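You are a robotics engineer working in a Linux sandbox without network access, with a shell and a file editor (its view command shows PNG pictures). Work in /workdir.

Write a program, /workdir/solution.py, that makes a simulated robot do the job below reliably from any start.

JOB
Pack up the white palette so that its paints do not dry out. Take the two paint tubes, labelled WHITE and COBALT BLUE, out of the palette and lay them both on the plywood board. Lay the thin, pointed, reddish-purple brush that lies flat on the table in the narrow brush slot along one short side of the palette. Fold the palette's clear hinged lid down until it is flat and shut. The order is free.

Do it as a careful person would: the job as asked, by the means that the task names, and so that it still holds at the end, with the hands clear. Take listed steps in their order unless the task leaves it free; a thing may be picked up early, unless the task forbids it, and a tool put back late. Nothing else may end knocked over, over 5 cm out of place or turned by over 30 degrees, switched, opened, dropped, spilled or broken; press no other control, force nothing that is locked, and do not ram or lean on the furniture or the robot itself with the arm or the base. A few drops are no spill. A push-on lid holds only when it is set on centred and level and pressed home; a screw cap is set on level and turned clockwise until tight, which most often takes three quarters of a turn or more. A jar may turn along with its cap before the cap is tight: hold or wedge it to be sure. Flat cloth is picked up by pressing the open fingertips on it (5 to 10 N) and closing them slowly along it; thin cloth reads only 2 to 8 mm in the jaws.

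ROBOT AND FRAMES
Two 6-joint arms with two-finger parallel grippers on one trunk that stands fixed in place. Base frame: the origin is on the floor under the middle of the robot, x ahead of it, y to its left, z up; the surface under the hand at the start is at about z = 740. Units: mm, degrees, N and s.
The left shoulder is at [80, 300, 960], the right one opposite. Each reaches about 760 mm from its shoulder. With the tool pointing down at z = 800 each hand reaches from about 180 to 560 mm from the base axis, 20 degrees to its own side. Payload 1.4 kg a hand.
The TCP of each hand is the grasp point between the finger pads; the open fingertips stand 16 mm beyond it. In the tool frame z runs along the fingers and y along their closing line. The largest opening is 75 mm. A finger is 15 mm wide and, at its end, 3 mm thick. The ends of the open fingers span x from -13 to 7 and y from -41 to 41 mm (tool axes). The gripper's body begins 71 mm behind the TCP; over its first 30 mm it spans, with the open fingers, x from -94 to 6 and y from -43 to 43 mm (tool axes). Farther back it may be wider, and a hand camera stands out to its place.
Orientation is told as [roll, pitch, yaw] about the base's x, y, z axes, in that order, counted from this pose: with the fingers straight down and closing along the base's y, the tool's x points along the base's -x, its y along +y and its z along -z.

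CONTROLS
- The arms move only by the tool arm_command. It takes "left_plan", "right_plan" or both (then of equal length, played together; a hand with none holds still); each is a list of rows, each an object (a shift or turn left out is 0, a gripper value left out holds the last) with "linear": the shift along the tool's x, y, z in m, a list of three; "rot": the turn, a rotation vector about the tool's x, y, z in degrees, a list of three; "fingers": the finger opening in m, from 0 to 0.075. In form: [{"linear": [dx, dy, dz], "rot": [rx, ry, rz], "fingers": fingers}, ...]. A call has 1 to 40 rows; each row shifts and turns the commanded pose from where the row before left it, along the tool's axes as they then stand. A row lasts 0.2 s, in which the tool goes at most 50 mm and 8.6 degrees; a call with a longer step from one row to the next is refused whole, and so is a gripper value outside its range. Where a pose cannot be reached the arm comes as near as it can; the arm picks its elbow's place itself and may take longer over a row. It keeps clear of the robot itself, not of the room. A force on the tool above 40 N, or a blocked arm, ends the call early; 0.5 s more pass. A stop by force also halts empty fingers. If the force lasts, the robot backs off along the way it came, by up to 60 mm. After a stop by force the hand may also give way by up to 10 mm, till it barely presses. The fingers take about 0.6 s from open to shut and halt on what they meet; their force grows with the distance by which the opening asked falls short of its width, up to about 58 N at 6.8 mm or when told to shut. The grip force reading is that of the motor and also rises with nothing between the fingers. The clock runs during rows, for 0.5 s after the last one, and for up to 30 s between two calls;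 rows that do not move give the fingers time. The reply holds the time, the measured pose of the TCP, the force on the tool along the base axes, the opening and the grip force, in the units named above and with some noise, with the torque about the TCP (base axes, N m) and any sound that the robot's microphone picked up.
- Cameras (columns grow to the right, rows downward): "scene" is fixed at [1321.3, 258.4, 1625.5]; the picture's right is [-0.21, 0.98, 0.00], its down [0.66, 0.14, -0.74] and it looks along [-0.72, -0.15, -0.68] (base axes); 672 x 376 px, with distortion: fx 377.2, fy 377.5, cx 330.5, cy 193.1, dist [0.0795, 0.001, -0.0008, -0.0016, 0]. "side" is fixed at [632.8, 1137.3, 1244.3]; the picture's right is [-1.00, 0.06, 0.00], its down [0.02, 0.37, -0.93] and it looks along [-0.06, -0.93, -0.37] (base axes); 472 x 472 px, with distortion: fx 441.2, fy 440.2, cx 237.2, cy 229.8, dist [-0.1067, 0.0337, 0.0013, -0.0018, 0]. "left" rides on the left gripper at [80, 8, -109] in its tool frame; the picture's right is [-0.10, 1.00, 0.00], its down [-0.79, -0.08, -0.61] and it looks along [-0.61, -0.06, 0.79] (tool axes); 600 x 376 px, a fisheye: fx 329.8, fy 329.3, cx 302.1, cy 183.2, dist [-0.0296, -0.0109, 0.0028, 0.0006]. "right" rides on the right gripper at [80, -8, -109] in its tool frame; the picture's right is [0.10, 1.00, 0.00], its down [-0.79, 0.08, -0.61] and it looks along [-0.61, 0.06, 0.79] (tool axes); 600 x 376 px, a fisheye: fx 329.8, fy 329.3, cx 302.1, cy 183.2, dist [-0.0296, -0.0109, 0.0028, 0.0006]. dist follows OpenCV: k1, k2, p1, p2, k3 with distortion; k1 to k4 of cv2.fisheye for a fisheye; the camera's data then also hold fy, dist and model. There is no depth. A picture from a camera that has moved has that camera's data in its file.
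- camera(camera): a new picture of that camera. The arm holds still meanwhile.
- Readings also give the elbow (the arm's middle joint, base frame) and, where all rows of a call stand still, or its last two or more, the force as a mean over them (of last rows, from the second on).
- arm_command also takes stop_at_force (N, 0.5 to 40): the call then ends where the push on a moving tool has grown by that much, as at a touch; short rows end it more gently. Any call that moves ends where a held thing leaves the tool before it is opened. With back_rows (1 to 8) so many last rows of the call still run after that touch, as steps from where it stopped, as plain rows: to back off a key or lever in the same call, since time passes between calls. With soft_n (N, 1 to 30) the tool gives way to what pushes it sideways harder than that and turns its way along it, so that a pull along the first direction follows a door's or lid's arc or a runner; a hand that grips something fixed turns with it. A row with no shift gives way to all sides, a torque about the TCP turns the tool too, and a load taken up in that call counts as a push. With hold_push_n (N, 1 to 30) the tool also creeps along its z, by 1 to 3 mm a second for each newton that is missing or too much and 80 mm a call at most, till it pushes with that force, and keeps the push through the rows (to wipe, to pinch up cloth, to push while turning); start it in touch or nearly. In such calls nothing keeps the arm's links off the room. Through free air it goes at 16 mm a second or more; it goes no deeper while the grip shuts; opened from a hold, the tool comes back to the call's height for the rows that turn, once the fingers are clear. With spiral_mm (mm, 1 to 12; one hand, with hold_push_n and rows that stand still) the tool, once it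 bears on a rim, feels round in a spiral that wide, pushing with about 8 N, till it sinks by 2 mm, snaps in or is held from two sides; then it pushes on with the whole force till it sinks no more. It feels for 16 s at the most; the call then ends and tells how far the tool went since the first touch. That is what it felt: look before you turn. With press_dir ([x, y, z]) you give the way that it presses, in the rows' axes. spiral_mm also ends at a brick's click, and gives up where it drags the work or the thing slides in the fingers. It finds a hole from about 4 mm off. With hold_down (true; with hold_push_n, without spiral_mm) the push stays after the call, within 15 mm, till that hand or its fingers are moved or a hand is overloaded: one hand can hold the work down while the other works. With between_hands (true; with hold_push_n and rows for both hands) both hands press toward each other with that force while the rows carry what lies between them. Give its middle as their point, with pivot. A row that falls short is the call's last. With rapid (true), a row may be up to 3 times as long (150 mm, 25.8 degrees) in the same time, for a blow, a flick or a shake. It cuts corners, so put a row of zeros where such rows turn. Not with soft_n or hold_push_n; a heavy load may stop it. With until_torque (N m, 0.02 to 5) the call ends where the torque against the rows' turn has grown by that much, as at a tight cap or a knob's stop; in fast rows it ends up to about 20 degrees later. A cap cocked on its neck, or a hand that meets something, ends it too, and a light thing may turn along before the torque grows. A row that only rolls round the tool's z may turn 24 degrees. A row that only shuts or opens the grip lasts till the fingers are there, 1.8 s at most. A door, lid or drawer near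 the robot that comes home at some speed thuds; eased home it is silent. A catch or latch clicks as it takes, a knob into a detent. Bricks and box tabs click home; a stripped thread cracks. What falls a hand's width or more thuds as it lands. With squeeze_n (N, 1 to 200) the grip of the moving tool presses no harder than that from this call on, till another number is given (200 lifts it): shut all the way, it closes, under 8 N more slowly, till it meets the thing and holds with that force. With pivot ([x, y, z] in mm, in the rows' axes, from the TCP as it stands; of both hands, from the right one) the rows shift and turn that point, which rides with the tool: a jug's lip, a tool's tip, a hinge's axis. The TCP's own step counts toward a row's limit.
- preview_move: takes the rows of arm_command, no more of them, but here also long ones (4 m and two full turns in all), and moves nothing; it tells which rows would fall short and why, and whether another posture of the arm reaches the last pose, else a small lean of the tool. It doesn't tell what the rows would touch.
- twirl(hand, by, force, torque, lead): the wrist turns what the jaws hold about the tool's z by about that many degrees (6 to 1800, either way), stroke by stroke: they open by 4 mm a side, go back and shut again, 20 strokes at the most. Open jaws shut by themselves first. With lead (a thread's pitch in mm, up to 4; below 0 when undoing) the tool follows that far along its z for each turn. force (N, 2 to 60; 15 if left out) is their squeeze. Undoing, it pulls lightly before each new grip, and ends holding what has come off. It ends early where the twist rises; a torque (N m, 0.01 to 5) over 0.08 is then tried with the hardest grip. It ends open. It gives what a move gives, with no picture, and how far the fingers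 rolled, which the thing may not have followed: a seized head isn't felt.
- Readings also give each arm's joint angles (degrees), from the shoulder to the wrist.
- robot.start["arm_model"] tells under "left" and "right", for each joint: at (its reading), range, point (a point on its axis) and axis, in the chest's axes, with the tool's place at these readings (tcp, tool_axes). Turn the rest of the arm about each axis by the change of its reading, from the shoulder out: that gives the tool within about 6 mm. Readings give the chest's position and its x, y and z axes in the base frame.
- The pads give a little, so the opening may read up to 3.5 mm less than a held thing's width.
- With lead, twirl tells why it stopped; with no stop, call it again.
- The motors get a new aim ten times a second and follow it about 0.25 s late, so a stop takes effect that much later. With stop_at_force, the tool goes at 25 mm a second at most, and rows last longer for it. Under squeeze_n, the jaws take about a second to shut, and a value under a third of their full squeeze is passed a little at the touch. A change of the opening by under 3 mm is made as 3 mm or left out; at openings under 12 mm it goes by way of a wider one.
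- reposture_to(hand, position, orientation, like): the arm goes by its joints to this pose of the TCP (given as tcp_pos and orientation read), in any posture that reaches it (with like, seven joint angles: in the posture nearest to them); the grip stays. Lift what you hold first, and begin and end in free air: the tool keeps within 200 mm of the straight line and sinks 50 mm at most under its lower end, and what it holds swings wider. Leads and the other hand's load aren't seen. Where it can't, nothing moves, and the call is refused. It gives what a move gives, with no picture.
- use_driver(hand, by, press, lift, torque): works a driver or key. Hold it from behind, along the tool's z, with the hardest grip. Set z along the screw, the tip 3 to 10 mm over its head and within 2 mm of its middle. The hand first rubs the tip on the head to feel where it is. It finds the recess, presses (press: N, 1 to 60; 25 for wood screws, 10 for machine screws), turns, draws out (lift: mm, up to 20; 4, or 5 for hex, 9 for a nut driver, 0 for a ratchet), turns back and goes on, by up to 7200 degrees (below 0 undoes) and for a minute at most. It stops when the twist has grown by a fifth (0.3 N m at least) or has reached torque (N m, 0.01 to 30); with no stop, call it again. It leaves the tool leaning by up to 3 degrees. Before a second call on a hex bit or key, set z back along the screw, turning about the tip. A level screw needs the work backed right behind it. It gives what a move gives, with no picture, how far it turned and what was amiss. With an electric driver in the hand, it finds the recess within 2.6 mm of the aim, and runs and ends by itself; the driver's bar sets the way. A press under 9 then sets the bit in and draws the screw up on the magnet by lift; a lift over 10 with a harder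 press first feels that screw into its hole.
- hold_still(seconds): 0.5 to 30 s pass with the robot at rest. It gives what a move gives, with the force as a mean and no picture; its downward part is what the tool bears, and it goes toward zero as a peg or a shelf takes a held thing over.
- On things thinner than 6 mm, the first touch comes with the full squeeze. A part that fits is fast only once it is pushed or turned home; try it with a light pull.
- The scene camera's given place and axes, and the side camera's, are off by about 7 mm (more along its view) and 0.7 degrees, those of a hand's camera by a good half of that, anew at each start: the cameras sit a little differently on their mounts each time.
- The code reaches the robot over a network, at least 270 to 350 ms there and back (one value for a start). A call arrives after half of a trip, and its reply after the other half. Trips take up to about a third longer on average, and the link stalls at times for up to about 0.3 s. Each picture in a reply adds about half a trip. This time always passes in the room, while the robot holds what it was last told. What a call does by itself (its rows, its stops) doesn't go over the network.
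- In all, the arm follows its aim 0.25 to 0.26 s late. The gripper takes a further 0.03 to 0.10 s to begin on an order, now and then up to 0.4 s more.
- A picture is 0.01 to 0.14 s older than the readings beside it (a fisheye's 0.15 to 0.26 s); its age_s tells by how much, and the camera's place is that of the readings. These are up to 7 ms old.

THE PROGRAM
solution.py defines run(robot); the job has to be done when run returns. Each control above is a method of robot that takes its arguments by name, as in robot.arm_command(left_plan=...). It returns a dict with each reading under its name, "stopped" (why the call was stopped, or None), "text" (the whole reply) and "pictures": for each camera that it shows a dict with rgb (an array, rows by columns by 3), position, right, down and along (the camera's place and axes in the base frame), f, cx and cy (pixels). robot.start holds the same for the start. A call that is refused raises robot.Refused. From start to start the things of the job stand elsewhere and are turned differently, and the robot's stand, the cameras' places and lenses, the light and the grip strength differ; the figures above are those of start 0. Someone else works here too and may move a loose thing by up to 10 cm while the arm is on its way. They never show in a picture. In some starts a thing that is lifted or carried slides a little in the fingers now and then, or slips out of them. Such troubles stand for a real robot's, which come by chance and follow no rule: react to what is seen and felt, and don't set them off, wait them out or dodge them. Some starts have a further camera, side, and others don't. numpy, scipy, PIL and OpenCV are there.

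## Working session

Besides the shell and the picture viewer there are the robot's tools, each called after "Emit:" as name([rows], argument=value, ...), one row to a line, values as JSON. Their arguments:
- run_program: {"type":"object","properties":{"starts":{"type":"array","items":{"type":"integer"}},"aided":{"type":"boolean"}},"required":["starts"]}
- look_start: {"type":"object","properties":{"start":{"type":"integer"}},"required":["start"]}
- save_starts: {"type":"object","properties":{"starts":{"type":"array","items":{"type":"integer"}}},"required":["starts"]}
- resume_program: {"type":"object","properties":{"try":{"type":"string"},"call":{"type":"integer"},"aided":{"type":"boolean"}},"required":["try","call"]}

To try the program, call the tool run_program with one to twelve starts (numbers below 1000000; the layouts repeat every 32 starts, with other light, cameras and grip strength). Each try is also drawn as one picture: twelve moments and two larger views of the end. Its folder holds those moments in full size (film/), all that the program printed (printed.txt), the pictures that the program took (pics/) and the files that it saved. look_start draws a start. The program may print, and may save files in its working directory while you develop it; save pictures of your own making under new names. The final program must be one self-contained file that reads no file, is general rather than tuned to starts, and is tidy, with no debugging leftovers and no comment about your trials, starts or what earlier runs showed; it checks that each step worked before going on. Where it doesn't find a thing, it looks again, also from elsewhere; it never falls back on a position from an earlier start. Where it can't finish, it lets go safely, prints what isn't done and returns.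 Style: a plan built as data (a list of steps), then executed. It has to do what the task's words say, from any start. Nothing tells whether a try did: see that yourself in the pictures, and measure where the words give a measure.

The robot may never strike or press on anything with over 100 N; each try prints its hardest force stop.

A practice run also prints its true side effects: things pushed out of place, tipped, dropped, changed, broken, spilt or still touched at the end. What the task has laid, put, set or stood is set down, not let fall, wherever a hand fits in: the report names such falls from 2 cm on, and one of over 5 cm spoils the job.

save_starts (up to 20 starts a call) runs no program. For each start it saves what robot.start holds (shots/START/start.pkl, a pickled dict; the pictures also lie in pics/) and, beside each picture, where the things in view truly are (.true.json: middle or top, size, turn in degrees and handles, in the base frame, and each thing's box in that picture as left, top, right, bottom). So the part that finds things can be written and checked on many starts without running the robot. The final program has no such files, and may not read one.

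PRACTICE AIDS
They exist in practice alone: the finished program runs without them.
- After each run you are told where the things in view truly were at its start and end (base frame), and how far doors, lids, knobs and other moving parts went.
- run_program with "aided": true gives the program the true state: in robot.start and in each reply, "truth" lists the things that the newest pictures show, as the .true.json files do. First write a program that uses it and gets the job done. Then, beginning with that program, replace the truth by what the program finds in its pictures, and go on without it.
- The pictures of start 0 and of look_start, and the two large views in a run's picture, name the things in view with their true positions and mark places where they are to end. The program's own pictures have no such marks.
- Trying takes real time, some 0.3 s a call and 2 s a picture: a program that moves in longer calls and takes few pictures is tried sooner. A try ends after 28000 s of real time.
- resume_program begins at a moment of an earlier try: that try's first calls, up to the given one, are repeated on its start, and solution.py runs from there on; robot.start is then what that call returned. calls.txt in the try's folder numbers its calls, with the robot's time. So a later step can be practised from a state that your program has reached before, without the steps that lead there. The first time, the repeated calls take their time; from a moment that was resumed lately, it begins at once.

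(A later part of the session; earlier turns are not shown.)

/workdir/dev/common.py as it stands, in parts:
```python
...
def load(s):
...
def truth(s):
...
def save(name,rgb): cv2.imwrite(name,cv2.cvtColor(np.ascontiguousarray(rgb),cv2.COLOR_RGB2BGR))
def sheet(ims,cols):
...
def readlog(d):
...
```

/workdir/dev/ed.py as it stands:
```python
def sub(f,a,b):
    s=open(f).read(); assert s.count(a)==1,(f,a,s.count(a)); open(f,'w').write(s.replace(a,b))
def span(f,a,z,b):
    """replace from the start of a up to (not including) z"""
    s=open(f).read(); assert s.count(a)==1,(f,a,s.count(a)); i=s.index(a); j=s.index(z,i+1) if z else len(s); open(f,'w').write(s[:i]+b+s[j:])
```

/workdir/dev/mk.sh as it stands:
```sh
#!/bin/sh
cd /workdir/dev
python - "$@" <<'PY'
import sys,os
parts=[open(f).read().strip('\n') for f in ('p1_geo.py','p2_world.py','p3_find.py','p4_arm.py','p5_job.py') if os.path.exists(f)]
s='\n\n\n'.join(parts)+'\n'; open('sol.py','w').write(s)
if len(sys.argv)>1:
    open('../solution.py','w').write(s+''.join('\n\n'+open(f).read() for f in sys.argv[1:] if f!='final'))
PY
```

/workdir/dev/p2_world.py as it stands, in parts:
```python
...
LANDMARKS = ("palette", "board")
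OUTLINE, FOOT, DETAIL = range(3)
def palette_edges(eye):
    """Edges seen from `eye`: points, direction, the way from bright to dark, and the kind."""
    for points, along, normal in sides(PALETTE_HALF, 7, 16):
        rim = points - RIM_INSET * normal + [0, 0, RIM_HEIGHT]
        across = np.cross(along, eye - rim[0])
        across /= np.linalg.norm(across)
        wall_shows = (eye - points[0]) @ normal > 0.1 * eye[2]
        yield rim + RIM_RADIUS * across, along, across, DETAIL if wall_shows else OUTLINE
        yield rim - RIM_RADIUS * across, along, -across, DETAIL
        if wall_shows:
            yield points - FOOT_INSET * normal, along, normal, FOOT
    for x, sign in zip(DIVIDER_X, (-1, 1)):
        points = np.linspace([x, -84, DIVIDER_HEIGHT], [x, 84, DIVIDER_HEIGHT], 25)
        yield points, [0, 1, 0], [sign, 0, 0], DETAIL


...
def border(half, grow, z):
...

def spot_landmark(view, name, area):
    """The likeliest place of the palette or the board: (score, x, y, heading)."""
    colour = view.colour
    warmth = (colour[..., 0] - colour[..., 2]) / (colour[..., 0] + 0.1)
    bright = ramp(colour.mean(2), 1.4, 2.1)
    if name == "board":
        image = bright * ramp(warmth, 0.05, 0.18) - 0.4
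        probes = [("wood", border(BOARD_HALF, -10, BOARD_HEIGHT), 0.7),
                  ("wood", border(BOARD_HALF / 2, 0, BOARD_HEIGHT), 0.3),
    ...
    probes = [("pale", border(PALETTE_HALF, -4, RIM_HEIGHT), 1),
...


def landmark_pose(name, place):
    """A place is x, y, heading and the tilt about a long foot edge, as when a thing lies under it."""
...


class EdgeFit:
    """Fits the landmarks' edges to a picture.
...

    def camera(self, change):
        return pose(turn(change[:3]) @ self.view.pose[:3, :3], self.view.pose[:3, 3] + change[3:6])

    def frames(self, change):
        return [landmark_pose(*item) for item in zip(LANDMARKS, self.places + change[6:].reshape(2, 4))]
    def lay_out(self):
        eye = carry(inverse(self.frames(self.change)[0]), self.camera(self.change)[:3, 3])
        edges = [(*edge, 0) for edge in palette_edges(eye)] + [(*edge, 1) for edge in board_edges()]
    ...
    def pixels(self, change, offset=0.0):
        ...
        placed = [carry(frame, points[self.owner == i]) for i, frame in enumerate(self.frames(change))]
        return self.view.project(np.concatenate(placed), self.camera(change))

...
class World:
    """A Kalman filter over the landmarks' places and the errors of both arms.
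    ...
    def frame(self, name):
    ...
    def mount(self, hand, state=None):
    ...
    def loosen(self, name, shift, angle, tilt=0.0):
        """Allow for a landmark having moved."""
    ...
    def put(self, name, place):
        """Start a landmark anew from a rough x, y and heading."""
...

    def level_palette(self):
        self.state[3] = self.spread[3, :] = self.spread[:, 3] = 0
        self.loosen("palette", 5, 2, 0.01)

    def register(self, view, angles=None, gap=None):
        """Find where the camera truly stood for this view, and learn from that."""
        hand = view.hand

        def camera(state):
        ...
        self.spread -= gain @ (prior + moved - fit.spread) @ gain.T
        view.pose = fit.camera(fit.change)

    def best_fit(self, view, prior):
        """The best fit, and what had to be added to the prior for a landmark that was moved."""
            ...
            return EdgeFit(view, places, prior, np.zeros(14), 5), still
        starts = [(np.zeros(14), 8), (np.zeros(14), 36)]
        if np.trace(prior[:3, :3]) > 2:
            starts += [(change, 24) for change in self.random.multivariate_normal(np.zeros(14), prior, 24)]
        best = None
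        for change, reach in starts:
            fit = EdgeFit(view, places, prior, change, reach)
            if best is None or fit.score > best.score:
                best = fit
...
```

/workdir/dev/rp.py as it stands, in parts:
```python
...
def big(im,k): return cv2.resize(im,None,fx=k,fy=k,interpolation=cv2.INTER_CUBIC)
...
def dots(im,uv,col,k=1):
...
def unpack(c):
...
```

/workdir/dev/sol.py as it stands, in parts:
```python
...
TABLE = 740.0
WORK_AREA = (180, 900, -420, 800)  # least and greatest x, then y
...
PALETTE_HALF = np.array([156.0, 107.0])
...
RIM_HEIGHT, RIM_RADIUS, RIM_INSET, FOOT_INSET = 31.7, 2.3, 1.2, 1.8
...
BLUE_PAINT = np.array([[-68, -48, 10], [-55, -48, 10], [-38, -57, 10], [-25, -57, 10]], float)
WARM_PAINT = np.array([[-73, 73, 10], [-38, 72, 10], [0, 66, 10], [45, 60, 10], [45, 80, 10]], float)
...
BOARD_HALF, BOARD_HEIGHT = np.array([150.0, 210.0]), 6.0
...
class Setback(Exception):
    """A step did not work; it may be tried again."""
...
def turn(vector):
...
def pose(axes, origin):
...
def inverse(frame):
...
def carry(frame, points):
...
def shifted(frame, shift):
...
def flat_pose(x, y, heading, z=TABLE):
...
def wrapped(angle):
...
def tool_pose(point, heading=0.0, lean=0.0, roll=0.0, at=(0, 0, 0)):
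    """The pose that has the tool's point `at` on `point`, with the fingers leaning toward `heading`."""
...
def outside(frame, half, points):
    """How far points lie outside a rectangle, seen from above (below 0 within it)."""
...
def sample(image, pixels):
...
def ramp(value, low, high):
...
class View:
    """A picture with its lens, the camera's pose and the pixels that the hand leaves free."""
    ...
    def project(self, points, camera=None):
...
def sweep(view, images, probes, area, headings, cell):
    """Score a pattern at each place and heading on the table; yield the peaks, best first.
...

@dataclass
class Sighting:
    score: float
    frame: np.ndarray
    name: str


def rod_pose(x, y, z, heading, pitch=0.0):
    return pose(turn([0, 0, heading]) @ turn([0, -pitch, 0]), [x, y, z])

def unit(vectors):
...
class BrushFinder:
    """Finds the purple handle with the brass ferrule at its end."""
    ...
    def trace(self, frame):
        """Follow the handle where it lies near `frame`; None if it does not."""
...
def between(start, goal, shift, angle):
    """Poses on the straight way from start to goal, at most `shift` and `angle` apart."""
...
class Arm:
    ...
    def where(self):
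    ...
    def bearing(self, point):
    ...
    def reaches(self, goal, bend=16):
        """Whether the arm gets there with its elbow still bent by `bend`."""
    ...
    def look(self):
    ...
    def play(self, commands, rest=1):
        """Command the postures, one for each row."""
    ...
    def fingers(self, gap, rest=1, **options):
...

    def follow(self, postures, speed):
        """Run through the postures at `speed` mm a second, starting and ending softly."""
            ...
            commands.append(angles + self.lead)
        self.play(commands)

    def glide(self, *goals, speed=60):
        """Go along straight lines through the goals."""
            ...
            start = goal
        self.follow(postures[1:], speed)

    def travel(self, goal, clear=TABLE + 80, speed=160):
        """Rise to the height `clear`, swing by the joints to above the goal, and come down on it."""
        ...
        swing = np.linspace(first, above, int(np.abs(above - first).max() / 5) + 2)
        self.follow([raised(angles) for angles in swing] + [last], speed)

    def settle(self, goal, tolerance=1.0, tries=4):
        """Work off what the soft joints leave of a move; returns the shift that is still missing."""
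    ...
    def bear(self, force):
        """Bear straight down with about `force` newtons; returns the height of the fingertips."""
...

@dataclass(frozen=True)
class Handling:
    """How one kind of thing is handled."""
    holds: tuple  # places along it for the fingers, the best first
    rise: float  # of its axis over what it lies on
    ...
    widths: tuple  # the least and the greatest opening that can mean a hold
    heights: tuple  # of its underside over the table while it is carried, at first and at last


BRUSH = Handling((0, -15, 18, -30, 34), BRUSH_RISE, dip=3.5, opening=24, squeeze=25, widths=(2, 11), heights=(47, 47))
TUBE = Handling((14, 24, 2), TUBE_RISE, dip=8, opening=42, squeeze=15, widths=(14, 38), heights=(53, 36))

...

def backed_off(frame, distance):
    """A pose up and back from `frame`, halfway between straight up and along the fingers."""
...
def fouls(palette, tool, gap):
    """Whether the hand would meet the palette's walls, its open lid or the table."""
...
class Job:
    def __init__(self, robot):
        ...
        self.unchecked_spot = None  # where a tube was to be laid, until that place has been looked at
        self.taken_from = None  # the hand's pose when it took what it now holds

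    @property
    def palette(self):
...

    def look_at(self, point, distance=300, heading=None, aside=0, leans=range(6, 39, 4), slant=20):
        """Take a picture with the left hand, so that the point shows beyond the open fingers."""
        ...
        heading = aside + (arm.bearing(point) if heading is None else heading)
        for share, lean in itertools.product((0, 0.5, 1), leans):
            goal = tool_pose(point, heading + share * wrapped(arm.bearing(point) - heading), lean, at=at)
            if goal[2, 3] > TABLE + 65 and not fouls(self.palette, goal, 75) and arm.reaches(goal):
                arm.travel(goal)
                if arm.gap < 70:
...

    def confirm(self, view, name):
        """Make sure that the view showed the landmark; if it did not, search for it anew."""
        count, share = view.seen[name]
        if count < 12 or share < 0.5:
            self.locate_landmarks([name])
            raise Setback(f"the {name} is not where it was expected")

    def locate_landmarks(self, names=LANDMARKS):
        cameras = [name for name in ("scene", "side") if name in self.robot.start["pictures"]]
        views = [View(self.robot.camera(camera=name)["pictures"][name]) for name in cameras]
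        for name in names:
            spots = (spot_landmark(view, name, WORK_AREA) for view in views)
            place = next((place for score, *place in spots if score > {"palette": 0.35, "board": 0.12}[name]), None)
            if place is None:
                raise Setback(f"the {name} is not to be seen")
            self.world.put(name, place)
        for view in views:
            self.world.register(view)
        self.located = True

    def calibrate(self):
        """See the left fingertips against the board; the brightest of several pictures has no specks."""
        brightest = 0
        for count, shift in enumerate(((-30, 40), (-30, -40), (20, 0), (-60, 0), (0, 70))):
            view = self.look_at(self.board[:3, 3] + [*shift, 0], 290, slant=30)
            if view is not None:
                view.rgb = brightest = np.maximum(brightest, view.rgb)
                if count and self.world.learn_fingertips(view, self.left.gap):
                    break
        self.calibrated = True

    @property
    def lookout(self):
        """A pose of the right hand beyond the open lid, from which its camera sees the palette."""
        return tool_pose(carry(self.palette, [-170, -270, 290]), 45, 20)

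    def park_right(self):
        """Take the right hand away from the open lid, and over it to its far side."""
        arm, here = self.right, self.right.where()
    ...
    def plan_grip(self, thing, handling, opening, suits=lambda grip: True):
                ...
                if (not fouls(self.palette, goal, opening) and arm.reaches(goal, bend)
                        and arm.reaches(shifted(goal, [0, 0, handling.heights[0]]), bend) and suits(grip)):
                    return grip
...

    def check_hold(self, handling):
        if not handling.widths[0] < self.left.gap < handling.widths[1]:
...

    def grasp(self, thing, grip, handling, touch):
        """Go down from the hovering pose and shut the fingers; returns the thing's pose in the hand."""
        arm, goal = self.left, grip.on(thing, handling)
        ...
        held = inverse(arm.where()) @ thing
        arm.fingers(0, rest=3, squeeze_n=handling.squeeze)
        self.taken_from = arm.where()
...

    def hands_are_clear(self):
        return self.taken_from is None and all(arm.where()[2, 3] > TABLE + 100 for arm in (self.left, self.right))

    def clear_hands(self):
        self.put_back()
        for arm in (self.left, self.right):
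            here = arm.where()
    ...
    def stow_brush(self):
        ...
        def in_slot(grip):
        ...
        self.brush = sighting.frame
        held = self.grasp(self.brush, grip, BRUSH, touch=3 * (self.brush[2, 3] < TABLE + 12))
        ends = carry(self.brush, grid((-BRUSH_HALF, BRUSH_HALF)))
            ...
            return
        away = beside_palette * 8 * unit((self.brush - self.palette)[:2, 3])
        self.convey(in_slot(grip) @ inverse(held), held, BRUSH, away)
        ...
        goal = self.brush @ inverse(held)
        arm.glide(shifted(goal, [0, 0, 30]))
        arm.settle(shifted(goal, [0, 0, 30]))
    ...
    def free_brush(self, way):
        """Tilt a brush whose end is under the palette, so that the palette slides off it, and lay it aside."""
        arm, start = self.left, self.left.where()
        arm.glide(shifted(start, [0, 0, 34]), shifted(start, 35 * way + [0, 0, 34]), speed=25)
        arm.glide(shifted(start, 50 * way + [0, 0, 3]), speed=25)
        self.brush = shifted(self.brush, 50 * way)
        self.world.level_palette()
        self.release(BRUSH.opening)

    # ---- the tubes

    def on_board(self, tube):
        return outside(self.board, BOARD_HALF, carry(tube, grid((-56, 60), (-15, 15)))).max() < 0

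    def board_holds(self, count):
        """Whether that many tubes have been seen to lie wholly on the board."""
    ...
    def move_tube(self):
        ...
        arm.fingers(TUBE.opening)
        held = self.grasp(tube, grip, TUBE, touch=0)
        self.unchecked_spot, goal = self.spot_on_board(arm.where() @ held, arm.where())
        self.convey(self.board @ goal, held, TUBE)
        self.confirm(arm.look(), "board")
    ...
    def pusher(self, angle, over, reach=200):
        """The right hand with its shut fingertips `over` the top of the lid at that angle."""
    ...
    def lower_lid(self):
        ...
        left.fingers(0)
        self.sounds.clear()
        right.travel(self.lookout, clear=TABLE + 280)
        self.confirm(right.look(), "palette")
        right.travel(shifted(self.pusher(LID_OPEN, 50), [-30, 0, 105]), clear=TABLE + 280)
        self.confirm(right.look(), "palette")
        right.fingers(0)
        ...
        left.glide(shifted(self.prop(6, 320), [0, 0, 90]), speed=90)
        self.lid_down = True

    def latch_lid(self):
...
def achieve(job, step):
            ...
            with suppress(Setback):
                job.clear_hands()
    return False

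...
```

```bash
cd /workdir/dev; python - <<'E'
from ed import *
f='p2_world.py'
sub(f,'''        if wall_shows:
            yield points - FOOT''','''        if wall_shows and normal[1] > -0.5:  # the hinge hides the foot on its side
            yield points - FOOT''')
span(f,'def spot_landmark(','def landmark_pose','''def pattern(view, name):
    """The images and probes by which the palette or the board is known; see `sweep`."""
    colour = view.colour
    warmth = (colour[..., 0] - colour[..., 2]) / (colour[..., 0] + 0.1)
    bright = ramp(colour.mean(2), 1.4, 2.1)
    if name == "board":
        probes = [("wood", border(BOARD_HALF, -10, BOARD_HEIGHT), 0.7),
                  ("wood", border(BOARD_HALF / 2, 0, BOARD_HEIGHT), 0.3),
                  ("wood", border(BOARD_HALF, 12, BOARD_HEIGHT), -1)]
        return {"wood": bright * ramp(warmth, 0.05, 0.18) - 0.4}, probes
    pale = bright * ramp(np.ptp(colour, axis=2) / (colour.max(2) + 0.1), 0.3, 0.18) - 0.4
    coolness = (colour[..., 2] - colour[..., 0]) / (colour[..., 2] + 0.5)
    probes = [("pale", border(PALETTE_HALF, -4, RIM_HEIGHT), 1),
              ("pale", border(PALETTE_HALF, 8, RIM_HEIGHT), -0.6),
              ("pale", border(PALETTE_HALF, 8, 0), -0.6),
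              ("pale", np.r_[BLUE_PAINT, WARM_PAINT], -0.4),
              ("blue", BLUE_PAINT, 0.3), ("warm", WARM_PAINT, 0.2)]
    return {"pale": pale, "warm": bright * ramp(warmth, 0.25, 0.5), "blue": ramp(coolness, 0.1, 0.4)}, probes


def spot_landmark(view, name, area):
    """The likeliest place of the palette or the board: (score, x, y, heading)."""
    headings, cell = (np.arange(0, 180, 4), 6) if name == "board" else (np.arange(-60, 61, 4), 4)
    return next(sweep(view, *pattern(view, name), area, headings, cell))


def nudged(camera, change):
    return pose(turn(change[:3]) @ camera[:3, :3], camera[:3, 3] + change[3:6])


''')
span(f,'''    def camera(self, change):''','''    def frames(''','')
sub(f,"self.camera(self.change)[:3, 3])","nudged(self.view.pose, self.change)[:3, 3])")
sub(f,"np.concatenate(placed), self.camera(change))","np.concatenate(placed), nudged(self.view.pose, change))")
sub(f,"view.pose = fit.camera(fit.change)","view.pose = nudged(view.pose, fit.change)")
span(f,'''        starts = [(np.zeros(14), 8)''','''            fit = EdgeFit(view, places, prior, change, reach)
''','''        best = None
        for change, reach in self.guesses(view, prior):
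''')
sub(f,'''    def best_fit(self, view, prior):''','''    def guesses(self, view, prior):
        """Changes to begin a fit from, each with how far to search: none, then those that suit the colours."""
        if np.trace(prior[:3, :3]) < 4:
            yield np.zeros(14), 8
            yield np.zeros(14), 24
        changes = self.random.multivariate_normal(np.zeros(6), 1.5 * prior[:6, :6] + np.eye(6), 2500)
        cameras = [nudged(view.pose, change) for change in changes]
        scores = np.zeros(len(changes))
        for name in LANDMARKS:
            images, probes = pattern(view, name)
            for key, points, weight in probes:
                pixels = np.array([view.project(carry(self.frame(name), points), camera) for camera in cameras])
                scores += weight * sample(images[key] * view.free, pixels).mean(1)
        for change, reach in itertools.product(changes[np.argsort(-scores)[:5]], (8, 24)):
            yield np.r_[change, np.zeros(8)], reach

    def best_fit(self, view, prior):''')
E
./mk.sh; cat > t19.py <<'E'
from rp import *; import sys,time
C=pickle.load(open('c2.pkl','rb')); W=World(load(0))
for cam in ('right','left'):
    first=[c for k,c in enumerate(C) if c['cam']==cam and C[k-1]['cam']!=cam]
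    for rep in range(2):
        out=[]; t=time.time()
        for c in first:
            v=unpack(c); W.state[:8]=c['places']; f,m=W.best_fit(v,c['prior']); out.append(f"{f.seen['palette'][1]:.2f}/{f.seen['board'][1]:.2f}/{f.score:.0f}")
        print(cam,*out,round((time.time()-t)/len(first),1))
E
python t19.py
```

```text
right 0.94/0.98/299 0.96/0.90/293 0.96/0.82/322 0.96/0.95/318 0.94/0.95/222 0.96/0.93/325 0.93/0.95/313 0.98/0.95/349 0.96/0.91/339 0.94/0.96/358 1.00/0.97/301 0.83/0.96/256 1.5
right 0.96/0.94/301 0.96/0.89/295 0.96/0.81/332 0.92/0.98/304 0.94/0.97/220 0.93/0.90/315 0.95/0.91/313 0.98/0.97/355 0.96/0.87/330 0.96/0.96/363 0.94/0.93/291 0.91/0.98/251 1.5
left 1.00/0.99/86 0.00/0.91/51 0.00/0.96/54 1.00/0.97/91 0.00/0.98/78 0.00/0.98/50 1.00/0.93/97 0.82/0.98/67 0.96/0.97/116 0.88/0.97/90 0.00/0.95/79 0.00/0.96/70 1.4
left 1.00/0.95/82 0.00/0.93/51 0.00/0.96/54 1.00/0.97/90 0.00/0.98/78 0.00/0.98/50 1.00/0.91/95 0.91/0.94/64 0.96/1.00/112 0.88/0.99/90 0.00/0.97/82 0.00/0.97/71 1.4
```

```bash
cd /workdir/dev; cat > t20.py <<'E'
from rp import *
P=[]
for s in range(40):
    st=load(s); T=truth(s); P+=[(str(s),c,st['pictures'][c],T) for c in ('scene','side') if c in st['pictures']]
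for d in sorted(glob.glob('../runs/01[0-9]*')):
    s=int(d.split('start')[1]); T=truth(s%32); seen=0
    for i,(n,k,o) in enumerate(readlog(d)):
        if n=='camera' and k['camera'] in ('scene','side') and (i>2 or s>=40) and seen<4: P.append((f'{s}:{i}',k['camera'],o['pictures'][k['camera']],T)); seen+=1
pickle.dump(P,open('c3.pkl','wb'))
E
python t20.py; cat > t21.py <<'E'
from rp import *
P=pickle.load(open('c3.pkl','rb')); ims=[]
for cam in ('scene','side'):
    out=[]; sc=[]
    for nm,c,p,T in P:
        if c!=cam: continue
        v=View(p); s=spot_landmark(v,'palette',WORK_AREA); b=spot_landmark(v,'board',WORK_AREA); t=T['palette'][0]; tb=T['plywood drawing board'][0]
        e=np.array(s[1:])-[*t['centre'][:2],t['yaw']-90]; eb=np.array(b[1:3])-tb['centre'][:2]; sc.append((s[0],b[0]))
        if np.abs(e[:2]-eb).max()>16 or abs(e[2])>5:
            out.append(f'{nm} {s[0]:.2f} {e.astype(int).tolist()} b{b[0]:.2f}{eb.astype(int).tolist()}')
            if cam=='scene':
                im=big(np.array(p['rgb']),3); dots(im,v.project(carry(flat_pose(*s[1:]),border(PALETTE_HALF,-4,RIM_HEIGHT))),(255,0,0),3); u=(v.project(np.array([t['centre']]))[0]*3).astype(int); ims.append(im[max(0,u[1]-180):u[1]+180,max(0,u[0]-240):u[0]+240])
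    print(cam,len(sc),np.min(sc,0).round(2),np.median(sc,0).round(2),out)
if ims: save('sc.png',sheet(ims[:9],3))
E
python t21.py
```

```text
scene 54 [0.68 0.47] [0.89 0.86] ['2 0.82 [-25, -9, 0] b0.87[3, -5]', '5 0.77 [-9, -1, 0] b0.73[13, -8]', '7 0.90 [7, 41, 0] b0.95[6, 23]', '32 0.74 [-18, -14, 0] b0.90[5, -8]', '35 0.78 [3, -7, 0] b0.66[20, -13]', '37 0.80 [-37, -5, 0] b0.83[-11, -8]']
side 54 [0.48 0.53] [0.62 0.94] ['0 0.53 [-10, 30, 0] b0.99[-7, -2]', '1 0.59 [-3, -5, 8] b0.91[-21, -2]', '2 0.66 [-29, -53, 0] b0.93[-27, -17]', '3 0.48 [187, 838, 51] b0.94[-4, -1]', '7 0.49 [83, 425, 24] b0.97[0, -13]', '13 0.56 [-19, -3, 24] b0.97[-7, 0]', '15 0.54 [-49, 193, 0] b0.96[-14, -8]', '18 0.53 [-22, 1, 20] b0.97[-2, 6]', '22 0.52 [230, 7, 0] b0.96[15, 4]', '26 0.50 [-8, 186, 0] b0.95[-8, -6]', '27 0.63 [-9, -7, 16] b0.92[-1, -3]', '31 0.52 [201, 827, 48] b0.98[-6, -18]', '32 0.53 [-106, 66, 60] b0.98[-7, 4]', '33 0.64 [-19, -21, -8] b0.92[-15, 10]', '35 0.50 [-73, 85, 60] b0.97[-10, -1]', '37 0.55 [199, 847, 60] b0.76[13, 16]', '103:2 0.52 [-21, -67, 12] b0.87[-6, -19]', '108:2 0.58 [-5, -13, 16] b0.98[-8, -7]']
```

```bash
cd /workdir/dev; python - <<'E'
from ed import *
f='p2_world.py'
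span(f,'''    def level_palette(self):''','''    def register(''','''    def level_palette(self):
        """Take it as known that nothing lies under the palette."""
        tilt = abs(self.state[3])
        self.state[3] = self.spread[3, :] = self.spread[:, 3] = 0
        self.loosen("palette", 3 * tilt, tilt, 0.01)

''')
f='p4_arm.py'
sub(f,"def follow(self, postures, speed):","def follow(self, postures, speed, rest=1):")
sub(f,"        self.play(commands)\n","        self.play(commands, rest)\n")
sub(f,"def glide(self, *goals, speed=60):","def glide(self, *goals, speed=60, rest=1):")
sub(f,"self.follow(postures[1:], speed)","self.follow(postures[1:], speed, rest)")
sub(f,"+ [last], speed)","+ [last], speed, rest=4)")
f='p5_job.py'
sub(f,"    heights: tuple  # of its underside over the table while it is carried, at first and at last","    height: float  # of its underside over the table while it is carried over the palette")
sub(f,"heights=(47, 47)","height=47"); sub(f,"heights=(53, 36)","height=52"); sub(f,"handling.heights[0]","handling.height")
sub(f,'''def backed_off(''','''@dataclass
class Load:
    """What the left hand holds: its pose in the hand, and the hand's pose when it was taken."""
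    handling: Handling
    held: np.ndarray
    origin: np.ndarray


def backed_off(''')
sub(f,'''        self.taken_from = None  # the hand's pose when it took what it now holds
''','''        self.load = None
        self.lost = set()  # landmarks that did not show where they should have
''')
span(f,'''        for share, lean in itertools.product((0, 0.5, 1), leans):''','''                arm.travel(goal)''','''        for share, bend, lean in itertools.product((0, 0.5, 1), (28, 16), range(6, 39, 4)):
            goal = tool_pose(point, heading + share * wrapped(arm.bearing(point) - heading), lean, at=at)
            if goal[2, 3] > TABLE + 65 and not fouls(self.palette, goal, 75) and arm.reaches(goal, bend):
''')
sub(f,"leans=range(6, 39, 4), ","")
span(f,'''    def confirm(''','''    def calibrate''','''    def confirm(self, view, name):
        count, share = view.seen[name] if view else (0, 0)
        if count < 12 or share < 0.5:
            self.lost.add(name)
            raise Setback(f"the {name} is not where it was expected")

    def overviews(self):
        for camera in ("scene", "side"):
            if camera in self.robot.start["pictures"]:
                yield View(self.robot.camera(camera=camera)["pictures"][camera])
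        for y in (250, 100):
            self.left.travel(tool_pose([350, y, TABLE + 280], (y - 250) / 6, 5))
            yield self.left.look()

    def locate_landmarks(self, names=LANDMARKS):
        missing = list(names)
        for view in self.overviews():
            for name in missing.copy():
                score, *place = spot_landmark(view, name, WORK_AREA)
                if score > {"palette": 0.58, "board": 0.2}[name]:
                    self.world.put(name, place)
                    missing.remove(name)
            if not missing:
                if not view.hand:
                    self.world.register(view)
                self.located = True
                return
        raise Setback(f"the {missing[0]} is not to be seen")

    def recover(self):
        """After a setback: free the hands, and find the landmarks again that were lost from sight."""
        self.clear_hands()
        while self.lost:
            name = self.lost.pop()
            self.locate_landmarks([name])
            self.confirm(self.look_at(self.world.frame(name)[:3, 3], 340, aside=15), name)

''')
sub(f,'''                    break
        self.calibrated = True''','''                    break
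        self.confirm(view, "board")
        self.calibrated = True''')
span(f,'''    def check_hold(''','''    def grasp(''','''    def check_hold(self):
        least, most = self.load.handling.widths
        if not least < self.left.gap < most:
            raise Setback("the thing is not in the fingers")

''')
sub(f,"shut the fingers; returns the thing's pose in the hand.","shut the fingers, which centre the thing between them.")
span(f,'''        arm.fingers(0, rest=3, squeeze_n''','''    def hands_are_clear''','''        axis, side = unit(held[:3, 0] * [1, 0, 1]), [0, np.sign(held[1, 1]), 0]
        held = pose(np.array([axis, side, np.cross(axis, side)]).T, held[:3, 3] * [1, 0, 1])
        self.load = Load(handling, held, arm.where())
        arm.fingers(0, rest=3, squeeze_n=handling.squeeze)
        self.check_hold()

    def convey(self, goal, sideways=(0, 0)):
        """Bring the load to above `goal`, level and no higher than the palette's rim demands."""
        arm, handling = self.left, self.load.handling

        def lifted(tool):
            middle = (tool @ self.load.held)[:3, 3]
            height = np.interp(outside(self.palette, PALETTE_HALF, middle), [100, 180], [handling.height, 38])
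            return shifted(tool, [0, 0, max(12, TABLE + height + handling.rise - middle[2])])

        way = [lifted(tool) for tool in between(shifted(arm.where(), [*sideways, 0]), goal, 20, 6)]
        up = lifted(shifted(arm.where(), [*sideways, 0]))
        arm.glide(up, speed=45)
        arm.settle(up, 2, tries=2)
        self.check_hold()
        arm.glide(*way, speed=90, rest=3)
        self.check_hold()

    def release(self, opening):
        self.left.fingers(opening, rest=2)
        self.load = None
        here = self.left.where()
        self.left.glide(shifted(here, [0, 0, 12]), backed_off(here, 70), speed=50)

    def put_back(self):
        """Set down what is still held where it was taken from."""
        arm, origin = self.left, self.load.origin
        with suppress(Setback):
            self.check_hold()
            if np.linalg.norm((arm.where() - origin)[:2, 3]) > 20:
                self.convey(origin)
            arm.glide(origin, speed=40)
        self.release(arm.gap + 8)

''')
sub(f,"return self.taken_from is None and all","return self.load is None and all")
sub(f,"        self.put_back()\n","        if self.load:\n            self.put_back()\n")
sub(f,"        held = self.grasp(self.brush","        self.grasp(self.brush")
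span(f,'''        away = beside_palette''','''        arm.glide(shifted(goal, [0, 0, 30]))''','''        self.world.level_palette()
        held = self.load.held
        self.convey(in_slot(grip) @ inverse(held), beside_palette * 8 * unit((self.brush - self.palette)[:2, 3]))
        view = arm.look()
        self.confirm(view, "palette")
        slide = BrushFinder(view).slide(view.pose @ inverse(self.world.mount(arm.hand)) @ held)
        self.brush = in_slot(grip)
        goal = self.brush @ inverse(shifted(held, held[:3, 0] * slide * (abs(slide) > 2.5)))
''')
sub(f,'''        arm, start = self.left, self.left.where()
''','''        arm, start = self.left, self.left.where()
        self.world.loosen("palette", 5, 2, 0.7)
''')
sub(f,'''        self.world.level_palette()
        self.release(BRUSH.opening)''','''        self.release(BRUSH.opening)''')
sub(f,"        held = self.grasp(tube, grip","        self.grasp(tube, grip")
sub(f,"arm.where() @ held, arm.where())","arm.where() @ self.load.held, arm.where())")
sub(f,"self.convey(self.board @ goal, held, TUBE)","self.convey(self.board @ goal)")
sub(f,'''        self.sounds.clear()
        right.travel(self.lookout, clear=TABLE + 280)
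''','''        self.sounds.clear()
        right.travel(self.lookout, clear=TABLE + 280)
        if right.gap < 70:
            right.fingers(75)
''')
span(f,'''        self.lid_down = True
''','''

@dataclass(frozen=True)
class Step''','''        right.glide(self.pusher(0, 50, 205), self.pusher(0, 25, 208))
        self.touch_lid()
        self.lid_down = True

    def touch_lid(self):
        """Rest the right fingertips on the lowered lid's free edge; returns their height."""
        self.right.glide(self.pusher(0, 9, 208), speed=30)
        heights = [self.right.bear(force) for force in (4, 7, 7)]
        if heights[-1] < TABLE + RIM_HEIGHT + 2:
            self.lost.add("palette")
            raise Setback("the lid is not under the fingers")
        return heights[0]

    def latch_lid(self):
        """Press on the lid's free edge, harder each time; it is latched if it clicks or stays down."""
        def clicked():
            return any("click" in sound for sound in self.sounds)

        arm, resting = self.right, self.touch_lid()
        for force in range(10, 36, 3):
            if not clicked():
                arm.bear(force)
        self.lid_latched = arm.bear(3) < resting - 5.5 or clicked()
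        arm.glide(backed_off(arm.where(), 80))
''')
sub(f,'''                job.clear_hands()
''','''                job.recover()
''')
E
./mk.sh dbg.py; python -c "import sol"; grep -n "taken_from" sol.py; python -m pyflakes sol.py 2>&1 | head
```

```text
python3.13: No module named pyflakes
```

Emit:
run_program(starts=[200,213,227,234,245,251], aided=true)

```text
start 200: the program ran to its end; ended at 269 s after 117 calls; force stops 0; side effects: none; picture: runs/012_start200/film.png
truly, at the start (base frame, mm): round brush middle [488.0, 150.0, 744.0], turned -175.0 degrees; palette brush slot top [413.0, -81.0, 745.0], turned 90.0 degrees; paint tube middle [538.0, -94.0, 753.0], turned -110.0 degrees; plywood drawing board middle [580.0, 330.0, 743.0], turned -90.0 degrees; paint tube middle [541.0, -49.0, 754.0], turned -107.0 degrees; palette lid middle [549.0, -262.0, 853.0], turned to 109.0 degrees (shut 0.0, open 109.0); tube cap middle [486.0, -75.0, 761.0], turned -110.0 degrees; tube cap middle [488.0, -33.0, 762.0], turned -107.0 degrees; palette middle [549.0, -81.0, 756.0], turned 90.0 degrees
truly, at the end (base frame, mm): round brush middle [415.0, -80.0, 749.0], turned 93.0 degrees; palette brush slot top [413.0, -81.0, 745.0], turned 90.0 degrees; paint tube middle [552.0, 315.0, 754.0], turned -88.0 degrees; plywood drawing board middle [580.0, 330.0, 743.0], turned -90.0 degrees; paint tube middle [552.0, 390.0, 754.0], turned -80.0 degrees; palette lid middle [549.0, -78.0, 784.0], turned to -0.0 degrees (shut 0.0, open 109.0); palette middle [549.0, -81.0, 756.0], turned 90.0 degrees; tube cap middle [497.0, 313.0, 762.0], turned -88.0 degrees; tube cap middle [498.0, 380.0, 762.0], turned -80.0 degrees; upper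 paint drawer middle [885.0, -90.0, 835.0], slid to 0.0 (shut 0.0, open 155.0); test board middle [905.0, -87.0, 890.0], turned -175.0 degrees; lower paint drawer middle [885.0, -90.0, 769.0], slid to 0.0 (shut 0.0, open 155.0)
truly, parts that move: palette lid turns from 0 (shut) to 109 (open) degrees: 109 at the start, -0 to 109 on the way, -0 at the end; upper paint drawer slides from 0 (shut) to 155 (open) mm: 0 at the start, 0 to 0 on the way, 0 at the end; lower paint drawer slides from 0 (shut) to 155 (open) mm: 0 at the start, 0 to 0 on the way, 0 at the end
Done.

start 213: the program ran to its end; ended at 266 s after 111 calls; force stops 0; side effects: none; picture: runs/012_start213/film.png
truly, at the start (base frame, mm): round brush middle [399.0, 108.0, 744.0], turned 175.0 degrees; palette brush slot top [363.0, -81.0, 745.0], turned 90.0 degrees; paint tube middle [488.0, -94.0, 753.0], turned -110.0 degrees; plywood drawing board middle [528.0, 456.0, 743.0], turned -82.0 degrees; paint tube middle [491.0, -49.0, 754.0], turned -107.0 degrees; palette lid middle [499.0, -262.0, 853.0], turned to 109.0 degrees (shut 0.0, open 109.0); tube cap middle [436.0, -75.0, 761.0], turned -110.0 degrees; palette middle [499.0, -81.0, 756.0], turned 90.0 degrees; tube cap middle [438.0, -33.0, 762.0], turned -107.0 degrees
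truly, at the end (base frame, mm): round brush middle [362.0, -81.0, 749.0], turned 90.0 degrees; palette brush slot top [363.0, -81.0, 745.0], turned 90.0 degrees; paint tube middle [502.0, 436.0, 754.0], turned -73.0 degrees; plywood drawing board middle [528.0, 456.0, 743.0], turned -82.0 degrees; paint tube middle [503.0, 515.0, 754.0], turned -64.0 degrees; palette lid middle [499.0, -78.0, 784.0], turned to -0.0 degrees (shut 0.0, open 109.0); palette middle [499.0, -81.0, 756.0], turned 90.0 degrees; tube cap middle [449.0, 419.0, 762.0], turned -73.0 degrees; tube cap middle [453.0, 491.0, 762.0], turned -64.0 degrees; upper paint drawer middle [835.0, -90.0, 835.0], slid to 0.0 (shut 0.0, open 155.0); test board middle [855.0, -87.0, 890.0], turned -175.0 degrees; lower paint drawer middle [835.0, -90.0, 769.0], slid to 0.0 (shut 0.0, open 155.0)
truly, parts that move: palette lid turns from 0 (shut) to 109 (open) degrees: 109 at the start, -0 to 109 on the way, -0 at the end; upper paint drawer slides from 0 (shut) to 155 (open) mm: 0 at the start, 0 to 0 on the way, 0 at the end; lower paint drawer slides from 0 (shut) to 155 (open) mm: 0 at the start, 0 to 0 on the way, 0 at the end
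Done.

start 227: the program ran to its end; ended at 265 s after 114 calls; force stops 0; side effects: none; picture: runs/012_start227/film.png
truly, at the start (base frame, mm): round brush middle [446.0, 116.0, 744.0], turned 27.0 degrees; palette brush slot top [313.0, -81.0, 745.0], turned 90.0 degrees; paint tube middle [438.0, -94.0, 753.0], turned -110.0 degrees; plywood drawing board middle [454.0, 427.0, 743.0], turned 50.0 degrees; paint tube middle [441.0, -49.0, 754.0], turned -107.0 degrees; palette lid middle [449.0, -262.0, 853.0], turned to 109.0 degrees (shut 0.0, open 109.0); tube cap middle [386.0, -75.0, 761.0], turned -110.0 degrees; palette middle [449.0, -81.0, 756.0], turned 90.0 degrees; tube cap middle [388.0, -33.0, 762.0], turned -107.0 degrees; upper paint drawer middle [785.0, -90.0, 835.0], slid to 0.0 (shut 0.0, open 155.0); lower paint drawer middle [785.0, -90.0, 769.0], slid to 0.0 (shut 0.0, open 155.0); test board middle [805.0, -87.0, 890.0], turned -175.0 degrees
truly, at the end (base frame, mm): round brush middle [317.0, -82.0, 749.0], turned -86.0 degrees; palette brush slot top [313.0, -81.0, 745.0], turned 90.0 degrees; paint tube middle [435.0, 403.0, 754.0], turned -73.0 degrees; plywood drawing board middle [454.0, 427.0, 743.0], turned 50.0 degrees; paint tube middle [427.0, 487.0, 754.0], turned -62.0 degrees; palette lid middle [449.0, -78.0, 784.0], turned to -0.0 degrees (shut 0.0, open 109.0); palette middle [449.0, -81.0, 756.0], turned 90.0 degrees; tube cap middle [383.0, 387.0, 762.0], turned -73.0 degrees; tube cap middle [379.0, 462.0, 762.0], turned -62.0 degrees; upper paint drawer middle [785.0, -90.0, 835.0], slid to 0.0 (shut 0.0, open 155.0); test board middle [805.0, -87.0, 890.0], turned -175.0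 degrees; lower paint drawer middle [785.0, -90.0, 769.0], slid to 0.0 (shut 0.0, open 155.0)
truly, parts that move: palette lid turns from 0 (shut) to 109 (open) degrees: 109 at the start, -0 to 109 on the way, -0 at the end; upper paint drawer slides from 0 (shut) to 155 (open) mm: 0 at the start, 0 to 0 on the way, 0 at the end; lower paint drawer slides from 0 (shut) to 155 (open) mm: 0 at the start, 0 to 0 on the way, 0 at the end
Done.

start 234: the program ran to its end; ended at 263 s after 111 calls; force stops 0; side effects: none; picture: runs/012_start234/film.png
truly, at the start (base frame, mm): round brush middle [414.0, 90.0, 744.0], turned 161.0 degrees; palette brush slot top [363.0, -81.0, 745.0], turned 90.0 degrees; paint tube middle [488.0, -94.0, 753.0], turned -110.0 degrees; plywood drawing board middle [532.0, 393.0, 743.0], turned -81.0 degrees; paint tube middle [491.0, -49.0, 754.0], turned -107.0 degrees; palette lid middle [499.0, -262.0, 853.0], turned to 109.0 degrees (shut 0.0, open 109.0); tube cap middle [436.0, -75.0, 761.0], turned -110.0 degrees; palette middle [499.0, -81.0, 756.0], turned 90.0 degrees; tube cap middle [438.0, -33.0, 762.0], turned -107.0 degrees
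truly, at the end (base frame, mm): round brush middle [367.0, -82.0, 749.0], turned 89.0 degrees; palette brush slot top [363.0, -81.0, 745.0], turned 90.0 degrees; paint tube middle [508.0, 375.0, 754.0], turned -79.0 degrees; plywood drawing board middle [532.0, 393.0, 743.0], turned -81.0 degrees; paint tube middle [504.0, 451.0, 754.0], turned -72.0 degrees; palette lid middle [499.0, -78.0, 784.0], turned to -0.0 degrees (shut 0.0, open 109.0); palette middle [499.0, -81.0, 756.0], turned 90.0 degrees; tube cap middle [454.0, 365.0, 762.0], turned -79.0 degrees; tube cap middle [452.0, 434.0, 762.0], turned -72.0 degrees; upper paint drawer middle [835.0, -90.0, 835.0], slid to 0.0 (shut 0.0, open 155.0); test board middle [855.0, -87.0, 890.0], turned -175.0 degrees; lower paint drawer middle [835.0, -90.0, 769.0], slid to 0.0 (shut 0.0, open 155.0)
truly, parts that move: palette lid turns from 0 (shut) to 109 (open) degrees: 109 at the start, -0 to 109 on the way, -0 at the end; upper paint drawer slides from 0 (shut) to 155 (open) mm: 0 at the start, 0 to 0 on the way, 0 at the end; lower paint drawer slides from 0 (shut) to 155 (open) mm: 0 at the start, 0 to 0 on the way, 0 at the end
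Done.

start 245: the program ran to its end; ended at 297 s after 129 calls; force stops 0; side effects: none; picture: runs/012_start245/film.png
truly, at the start (base frame, mm): round brush middle [399.0, 108.0, 744.0], turned 175.0 degrees; palette brush slot top [364.0, -83.0, 745.0], turned 90.0 degrees; paint tube middle [488.0, -95.0, 753.0], turned -110.0 degrees; plywood drawing board middle [528.0, 456.0, 743.0], turned -82.0 degrees; paint tube middle [491.0, -49.0, 754.0], turned -107.0 degrees; palette lid middle [500.0, -262.0, 853.0], turned to 109.0 degrees (shut 0.0, open 109.0); tube cap middle [436.0, -76.0, 761.0], turned -110.0 degrees; palette middle [499.0, -82.0, 756.0], turned 90.0 degrees; tube cap middle [438.0, -34.0, 762.0], turned -107.0 degrees
truly, at the end (base frame, mm): round brush middle [363.0, -81.0, 749.0], turned 90.0 degrees; palette brush slot top [364.0, -83.0, 745.0], turned 90.0 degrees; paint tube middle [519.0, 439.0, 754.0], turned -73.0 degrees; plywood drawing board middle [528.0, 456.0, 743.0], turned -82.0 degrees; paint tube middle [503.0, 512.0, 754.0], turned -66.0 degrees; palette lid middle [499.0, -79.0, 784.0], turned to -0.0 degrees (shut 0.0, open 109.0); palette middle [499.0, -82.0, 756.0], turned 90.0 degrees; tube cap middle [467.0, 423.0, 762.0], turned -73.0 degrees; tube cap middle [453.0, 489.0, 762.0], turned -66.0 degrees; upper paint drawer middle [835.0, -90.0, 835.0], slid to 0.0 (shut 0.0, open 155.0); test board middle [855.0, -87.0, 890.0], turned -175.0 degrees; lower paint drawer middle [835.0, -90.0, 769.0], slid to 0.0 (shut 0.0, open 155.0)
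truly, parts that move: palette lid turns from 0 (shut) to 109 (open) degrees: 109 at the start, -0 to 109 on the way, -0 at the end; upper paint drawer slides from 0 (shut) to 155 (open) mm: 0 at the start, 0 to 0 on the way, 0 at the end; lower paint drawer slides from 0 (shut) to 155 (open) mm: 0 at the start, 0 to 0 on the way, 0 at the end
brush in its slot: the thing is not in the fingers
Done.

start 251: the program ran to its end; ended at 268 s after 114 calls; force stops 0; side effects: none; picture: runs/012_start251/film.png
truly, at the start (base frame, mm): round brush middle [476.0, 101.0, 744.0], turned 171.0 degrees; palette brush slot top [413.0, -81.0, 745.0], turned 90.0 degrees; paint tube middle [538.0, -94.0, 753.0], turned -110.0 degrees; plywood drawing board middle [529.0, 423.0, 743.0], turned -97.0 degrees; paint tube middle [541.0, -49.0, 754.0], turned -107.0 degrees; palette lid middle [549.0, -262.0, 853.0], turned to 109.0 degrees (shut 0.0, open 109.0); tube cap middle [488.0, -33.0, 762.0], turned -107.0 degrees; tube cap middle [486.0, -75.0, 761.0], turned -110.0 degrees; palette middle [549.0, -81.0, 756.0], turned 90.0 degrees
truly, at the end (base frame, mm): round brush middle [413.0, -82.0, 749.0], turned 90.0 degrees; palette brush slot top [413.0, -81.0, 745.0], turned 90.0 degrees; paint tube middle [496.0, 412.0, 754.0], turned -75.0 degrees; plywood drawing board middle [529.0, 423.0, 743.0], turned -97.0 degrees; paint tube middle [493.0, 492.0, 754.0], turned -67.0 degrees; palette lid middle [549.0, -78.0, 784.0], turned to -0.0 degrees (shut 0.0, open 109.0); palette middle [549.0, -81.0, 756.0], turned 90.0 degrees; tube cap middle [443.0, 398.0, 762.0], turned -75.0 degrees; tube cap middle [443.0, 470.0, 762.0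], turned -67.0 degrees; upper paint drawer middle [885.0, -90.0, 835.0], slid to 0.0 (shut 0.0, open 155.0); test board middle [905.0, -87.0, 890.0], turned -175.0 degrees; lower paint drawer middle [885.0, -90.0, 769.0], slid to 0.0 (shut 0.0, open 155.0)
truly, parts that move: palette lid turns from 0 (shut) to 109 (open) degrees: 109 at the start, -0 to 109 on the way, -0 at the end; upper paint drawer slides from 0 (shut) to 155 (open) mm: 0 at the start, 0 to 0 on the way, 0 at the end; lower paint drawer slides from 0 (shut) to 155 (open) mm: 0 at the start, 0 to 0 on the way, 0 at the end
Done.
```

```bash
cd /workdir/dev; cp p*.py bak/; python sm.py '012*'; python tl.py 012_start245 58 90 | cut -c1-130
```

```text
012_start200 T b.00 b.96 w.00 w.94 | B .40 .95 .75 .80 | slide 0.5 | (14,-16,26,0) (24,-20,30,0) (0,5,14,0) | fit 0.69 | tips T | 4:799 7:798 7:797 4:799 7:797 7:797 10:794 13:789 3:791 | ['115: click']
012_start213 T b.00 b.96 w.99 w.97 | B .48 .95 .81 .80 | slide 0.5 | (14,-16,18,0) (14,-20,22,0) (0,-5,14,0) | fit 0.58 | tips T | 4:797 7:796 7:796 4:798 7:796 7:796 10:794 13:793 16:790 19:785 3:789 | ['109: click']
012_start227 T b.00 b.84 w.00 w.97 | B .88 .89 .79 .84 | slide -0.5 | (14,-16,14,0) (14,-21,18,0) (0,26,14,0) | fit 0.63 | tips T | 4:795 7:794 7:794 4:795 7:794 7:794 10:793 13:788 3:790 | ['112: click']
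012_start234 T b.00 b.74 w.99 w.97 | B .78 .88 .91 | slide 0.0 | (14,-16,18,0) (14,-21,26,0) (0,-19,14,0) | fit 0.6 | tips T | 4:795 7:793 7:793 4:793 7:793 7:793 10:787 3:788 | ['109: click']
012_start245 T w.00 b.96 w.00 w.97 | B .40 .96 .94 .82 .84 | slide 2.5 | (14,-16,18,0) (14,-21,22,0) (0,-5,14,0) (0,-7,14,0) | fit 0.64 | tips T | 4:794 7:791 7:791 4:795 7:792 7:792 10:790 13:785 3:787 | ['127: click']
012_start251 T b.00 b.99 w.00 w.96 | B .94 .95 .84 .78 | slide 2.5 | (14,-16,26,0) (14,-21,30,0) (0,-9,14,0) | fit 0.61 | tips T | 4:799 7:798 7:798 4:799 7:798 7:798 10:797 13:795 16:791 19:788 3:791 | ['112: click']
19 TRUE paint tube [489.0, -48.0, 793.0, -107.0] tilt 82
20 TRUE paint tube [500.0, 510.0, 783.0, -66.0] tilt 82
21 TRUE paint tube [488.0, -95.0, 753.0, -110.0] tilt 82
22 TRUE paint tube [502.0, 511.0, 754.0, -66.0] tilt 83
45 TRUE paint tube [485.0, -91.0, 789.0, -110.0] tilt 81
46 TRUE paint tube [489.0, -95.0, 805.0, -109.0] tilt 82
47 TRUE paint tube [487.0, -93.0, 800.0, -110.0] tilt 82
47 TRUE paint tube [503.0, 512.0, 754.0, -66.0] tilt 82
48 TRUE paint tube [518.0, 439.0, 784.0, -73.0] tilt 82
50 TRUE paint tube [519.0, 440.0, 754.0, -73.0] tilt 82
58 A.look  view 67/0.88 56/0.98 [494.3, -83.9, 0.2, 0.1, 526.0, 454.7, 98.0, -0.0]
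58 B.find  [brush 0.40 <445.7 102.0 744.0 h-5.4 p-0.0>, brush 0.40 <445.8 102.0 744.0 h-5.4 p0.0>, brush 0.40 <392.6 107.0 744.0 h
60 A.look  view 32/0.91 44/1.00 [494.3, -83.9, 0.2, 0.0, 526.0, 454.7, 98.0, -0.0]
60 B.find  [brush 0.96 <398.1 106.6 744.0 h174.6 p0.0>, brush 0.96 <398.2 106.6 744.0 h174.6 p-0.0>, brush 0.95 <397.9 106.6 744.0
60 J.locate_brush  <398.1 106.6 744.0 h174.6 p0.0>
60 J.plan_grip  Grip(0,-5,14,0)
62 A.fingers 24 None gap 23.7 push 0.99 tip [385.8, 108.8, 811.5] []
63 A.look  view 34/1.00 63/0.95 [494.0, -84.1, 0.3, 0.0, 526.0, 454.5, 98.0, -0.0]
64 TRUE round brush [437.0, 183.0, 744.0, 173.0] tilt 1
64 A.settle  [-0.8, 0.2, 1.1] gap 23.7 push 2.0 tip [392.4, 106.6, 759.2] []
65 A.settle  [0.2, -0.1, -1.6] gap 23.7 push 4.3 tip [393.7, 106.6, 742.1] []
66 A.bear 3 742.1152416423015 gap 23.7 push 2.73 tip [393.6, 106.5, 742.1] []
67 A.fingers 0 None gap 0.0 push 2.6 tip [393.1, 106.4, 742.2] []
68 A.fingers 8.0 None gap 8.1 push 2.57 tip [392.7, 106.6, 742.1] []
72 A.fingers 75 None gap 75.1 push -0.36 tip [367.4, 124.3, 878.7] []
73 A.look  view 8/1.00 40/0.95 [494.4, -83.8, 0.2, -0.0, 526.0, 454.7, 98.0, -0.0]
73 B.find  [brush 0.94 <436.6 181.5 744.0 h172.9 p-0.0>, brush 0.94 <436.4 181.5 744.0 h172.9 p0.0>, brush 0.94 <436.8 181.4 744.0
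73 J.locate_brush  <436.6 181.5 744.0 h172.9 p-0.0>
73 J.plan_grip  Grip(0,-7,14,0)
75 A.fingers 24 None gap 24.1 push 0.78 tip [424.8, 184.5, 813.1] []
76 A.look  view 39/0.95 61/0.98 [494.5, -83.9, 0.2, 0.0, 525.7, 454.9, 98.0, -0.0]
77 A.settle  [-0.6, -0.6, 0.9] gap 24.1 push 2.2 tip [430.7, 182.7, 759.4] []
79 A.settle  [0.1, -0.4, -0.8] gap 24.1 push 3.9 tip [432.5, 182.1, 741.3] []
80 A.bear 3 741.470901071483 gap 24.1 push 2.8 tip [432.3, 182.3, 741.5] []
81 A.fingers 0 None gap 6.7 push 2.88 tip [432.2, 182.0, 741.5] []
81 J.grasp  None
81 W.level_palette  None
82 TRUE round brush [436.0, 190.0, 782.0, 173.0] tilt 1
82 A.settle  [-1.6, 0.3, 0.1] gap 6.7 push -2.4 tip [432.1, 189.5, 780.9] []
83 TRUE round brush [365.0, -79.0, 789.0, 91.0] tilt 2
84 A.look  view 43/0.93 0/0.00 [494.0, -84.2, 0.1, 0.0, 525.7, 454.7, 98.0, -0.0]
84 B.slide  2.5
85 TRUE round brush [366.0, -82.0, 784.0, 90.0] tilt 2
87 TRUE round brush [360.0, -79.0, 778.0, 90.0] tilt 2
88 TRUE round brush [362.0, -81.0, 781.0, 90.0] tilt 2
89 A.settle  [0.0, -0.6, -0.9] gap 6.7 push -1.6 tip [358.9, -80.5, 782.4] []
90 TRUE round brush [362.0, -81.0, 750.0, 90.0] tilt 2
90 A.settle  [0.6, -0.8, 0.8] gap 6.7 push 1.3 tip [358.2, -80.2, 750.7] []
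106 TRUE palette lid [54.5] tilt None
107 TRUE palette lid [44.4] tilt None
109 TRUE palette lid [32.5] tilt None
111 TRUE palette lid [21.3] tilt None
113 TRUE palette lid [13.7] tilt None
115 TRUE palette lid [2.6] tilt None
127 TRUE palette lid [-0.0] tilt None
127 EVENT ['heard: click'] 
```

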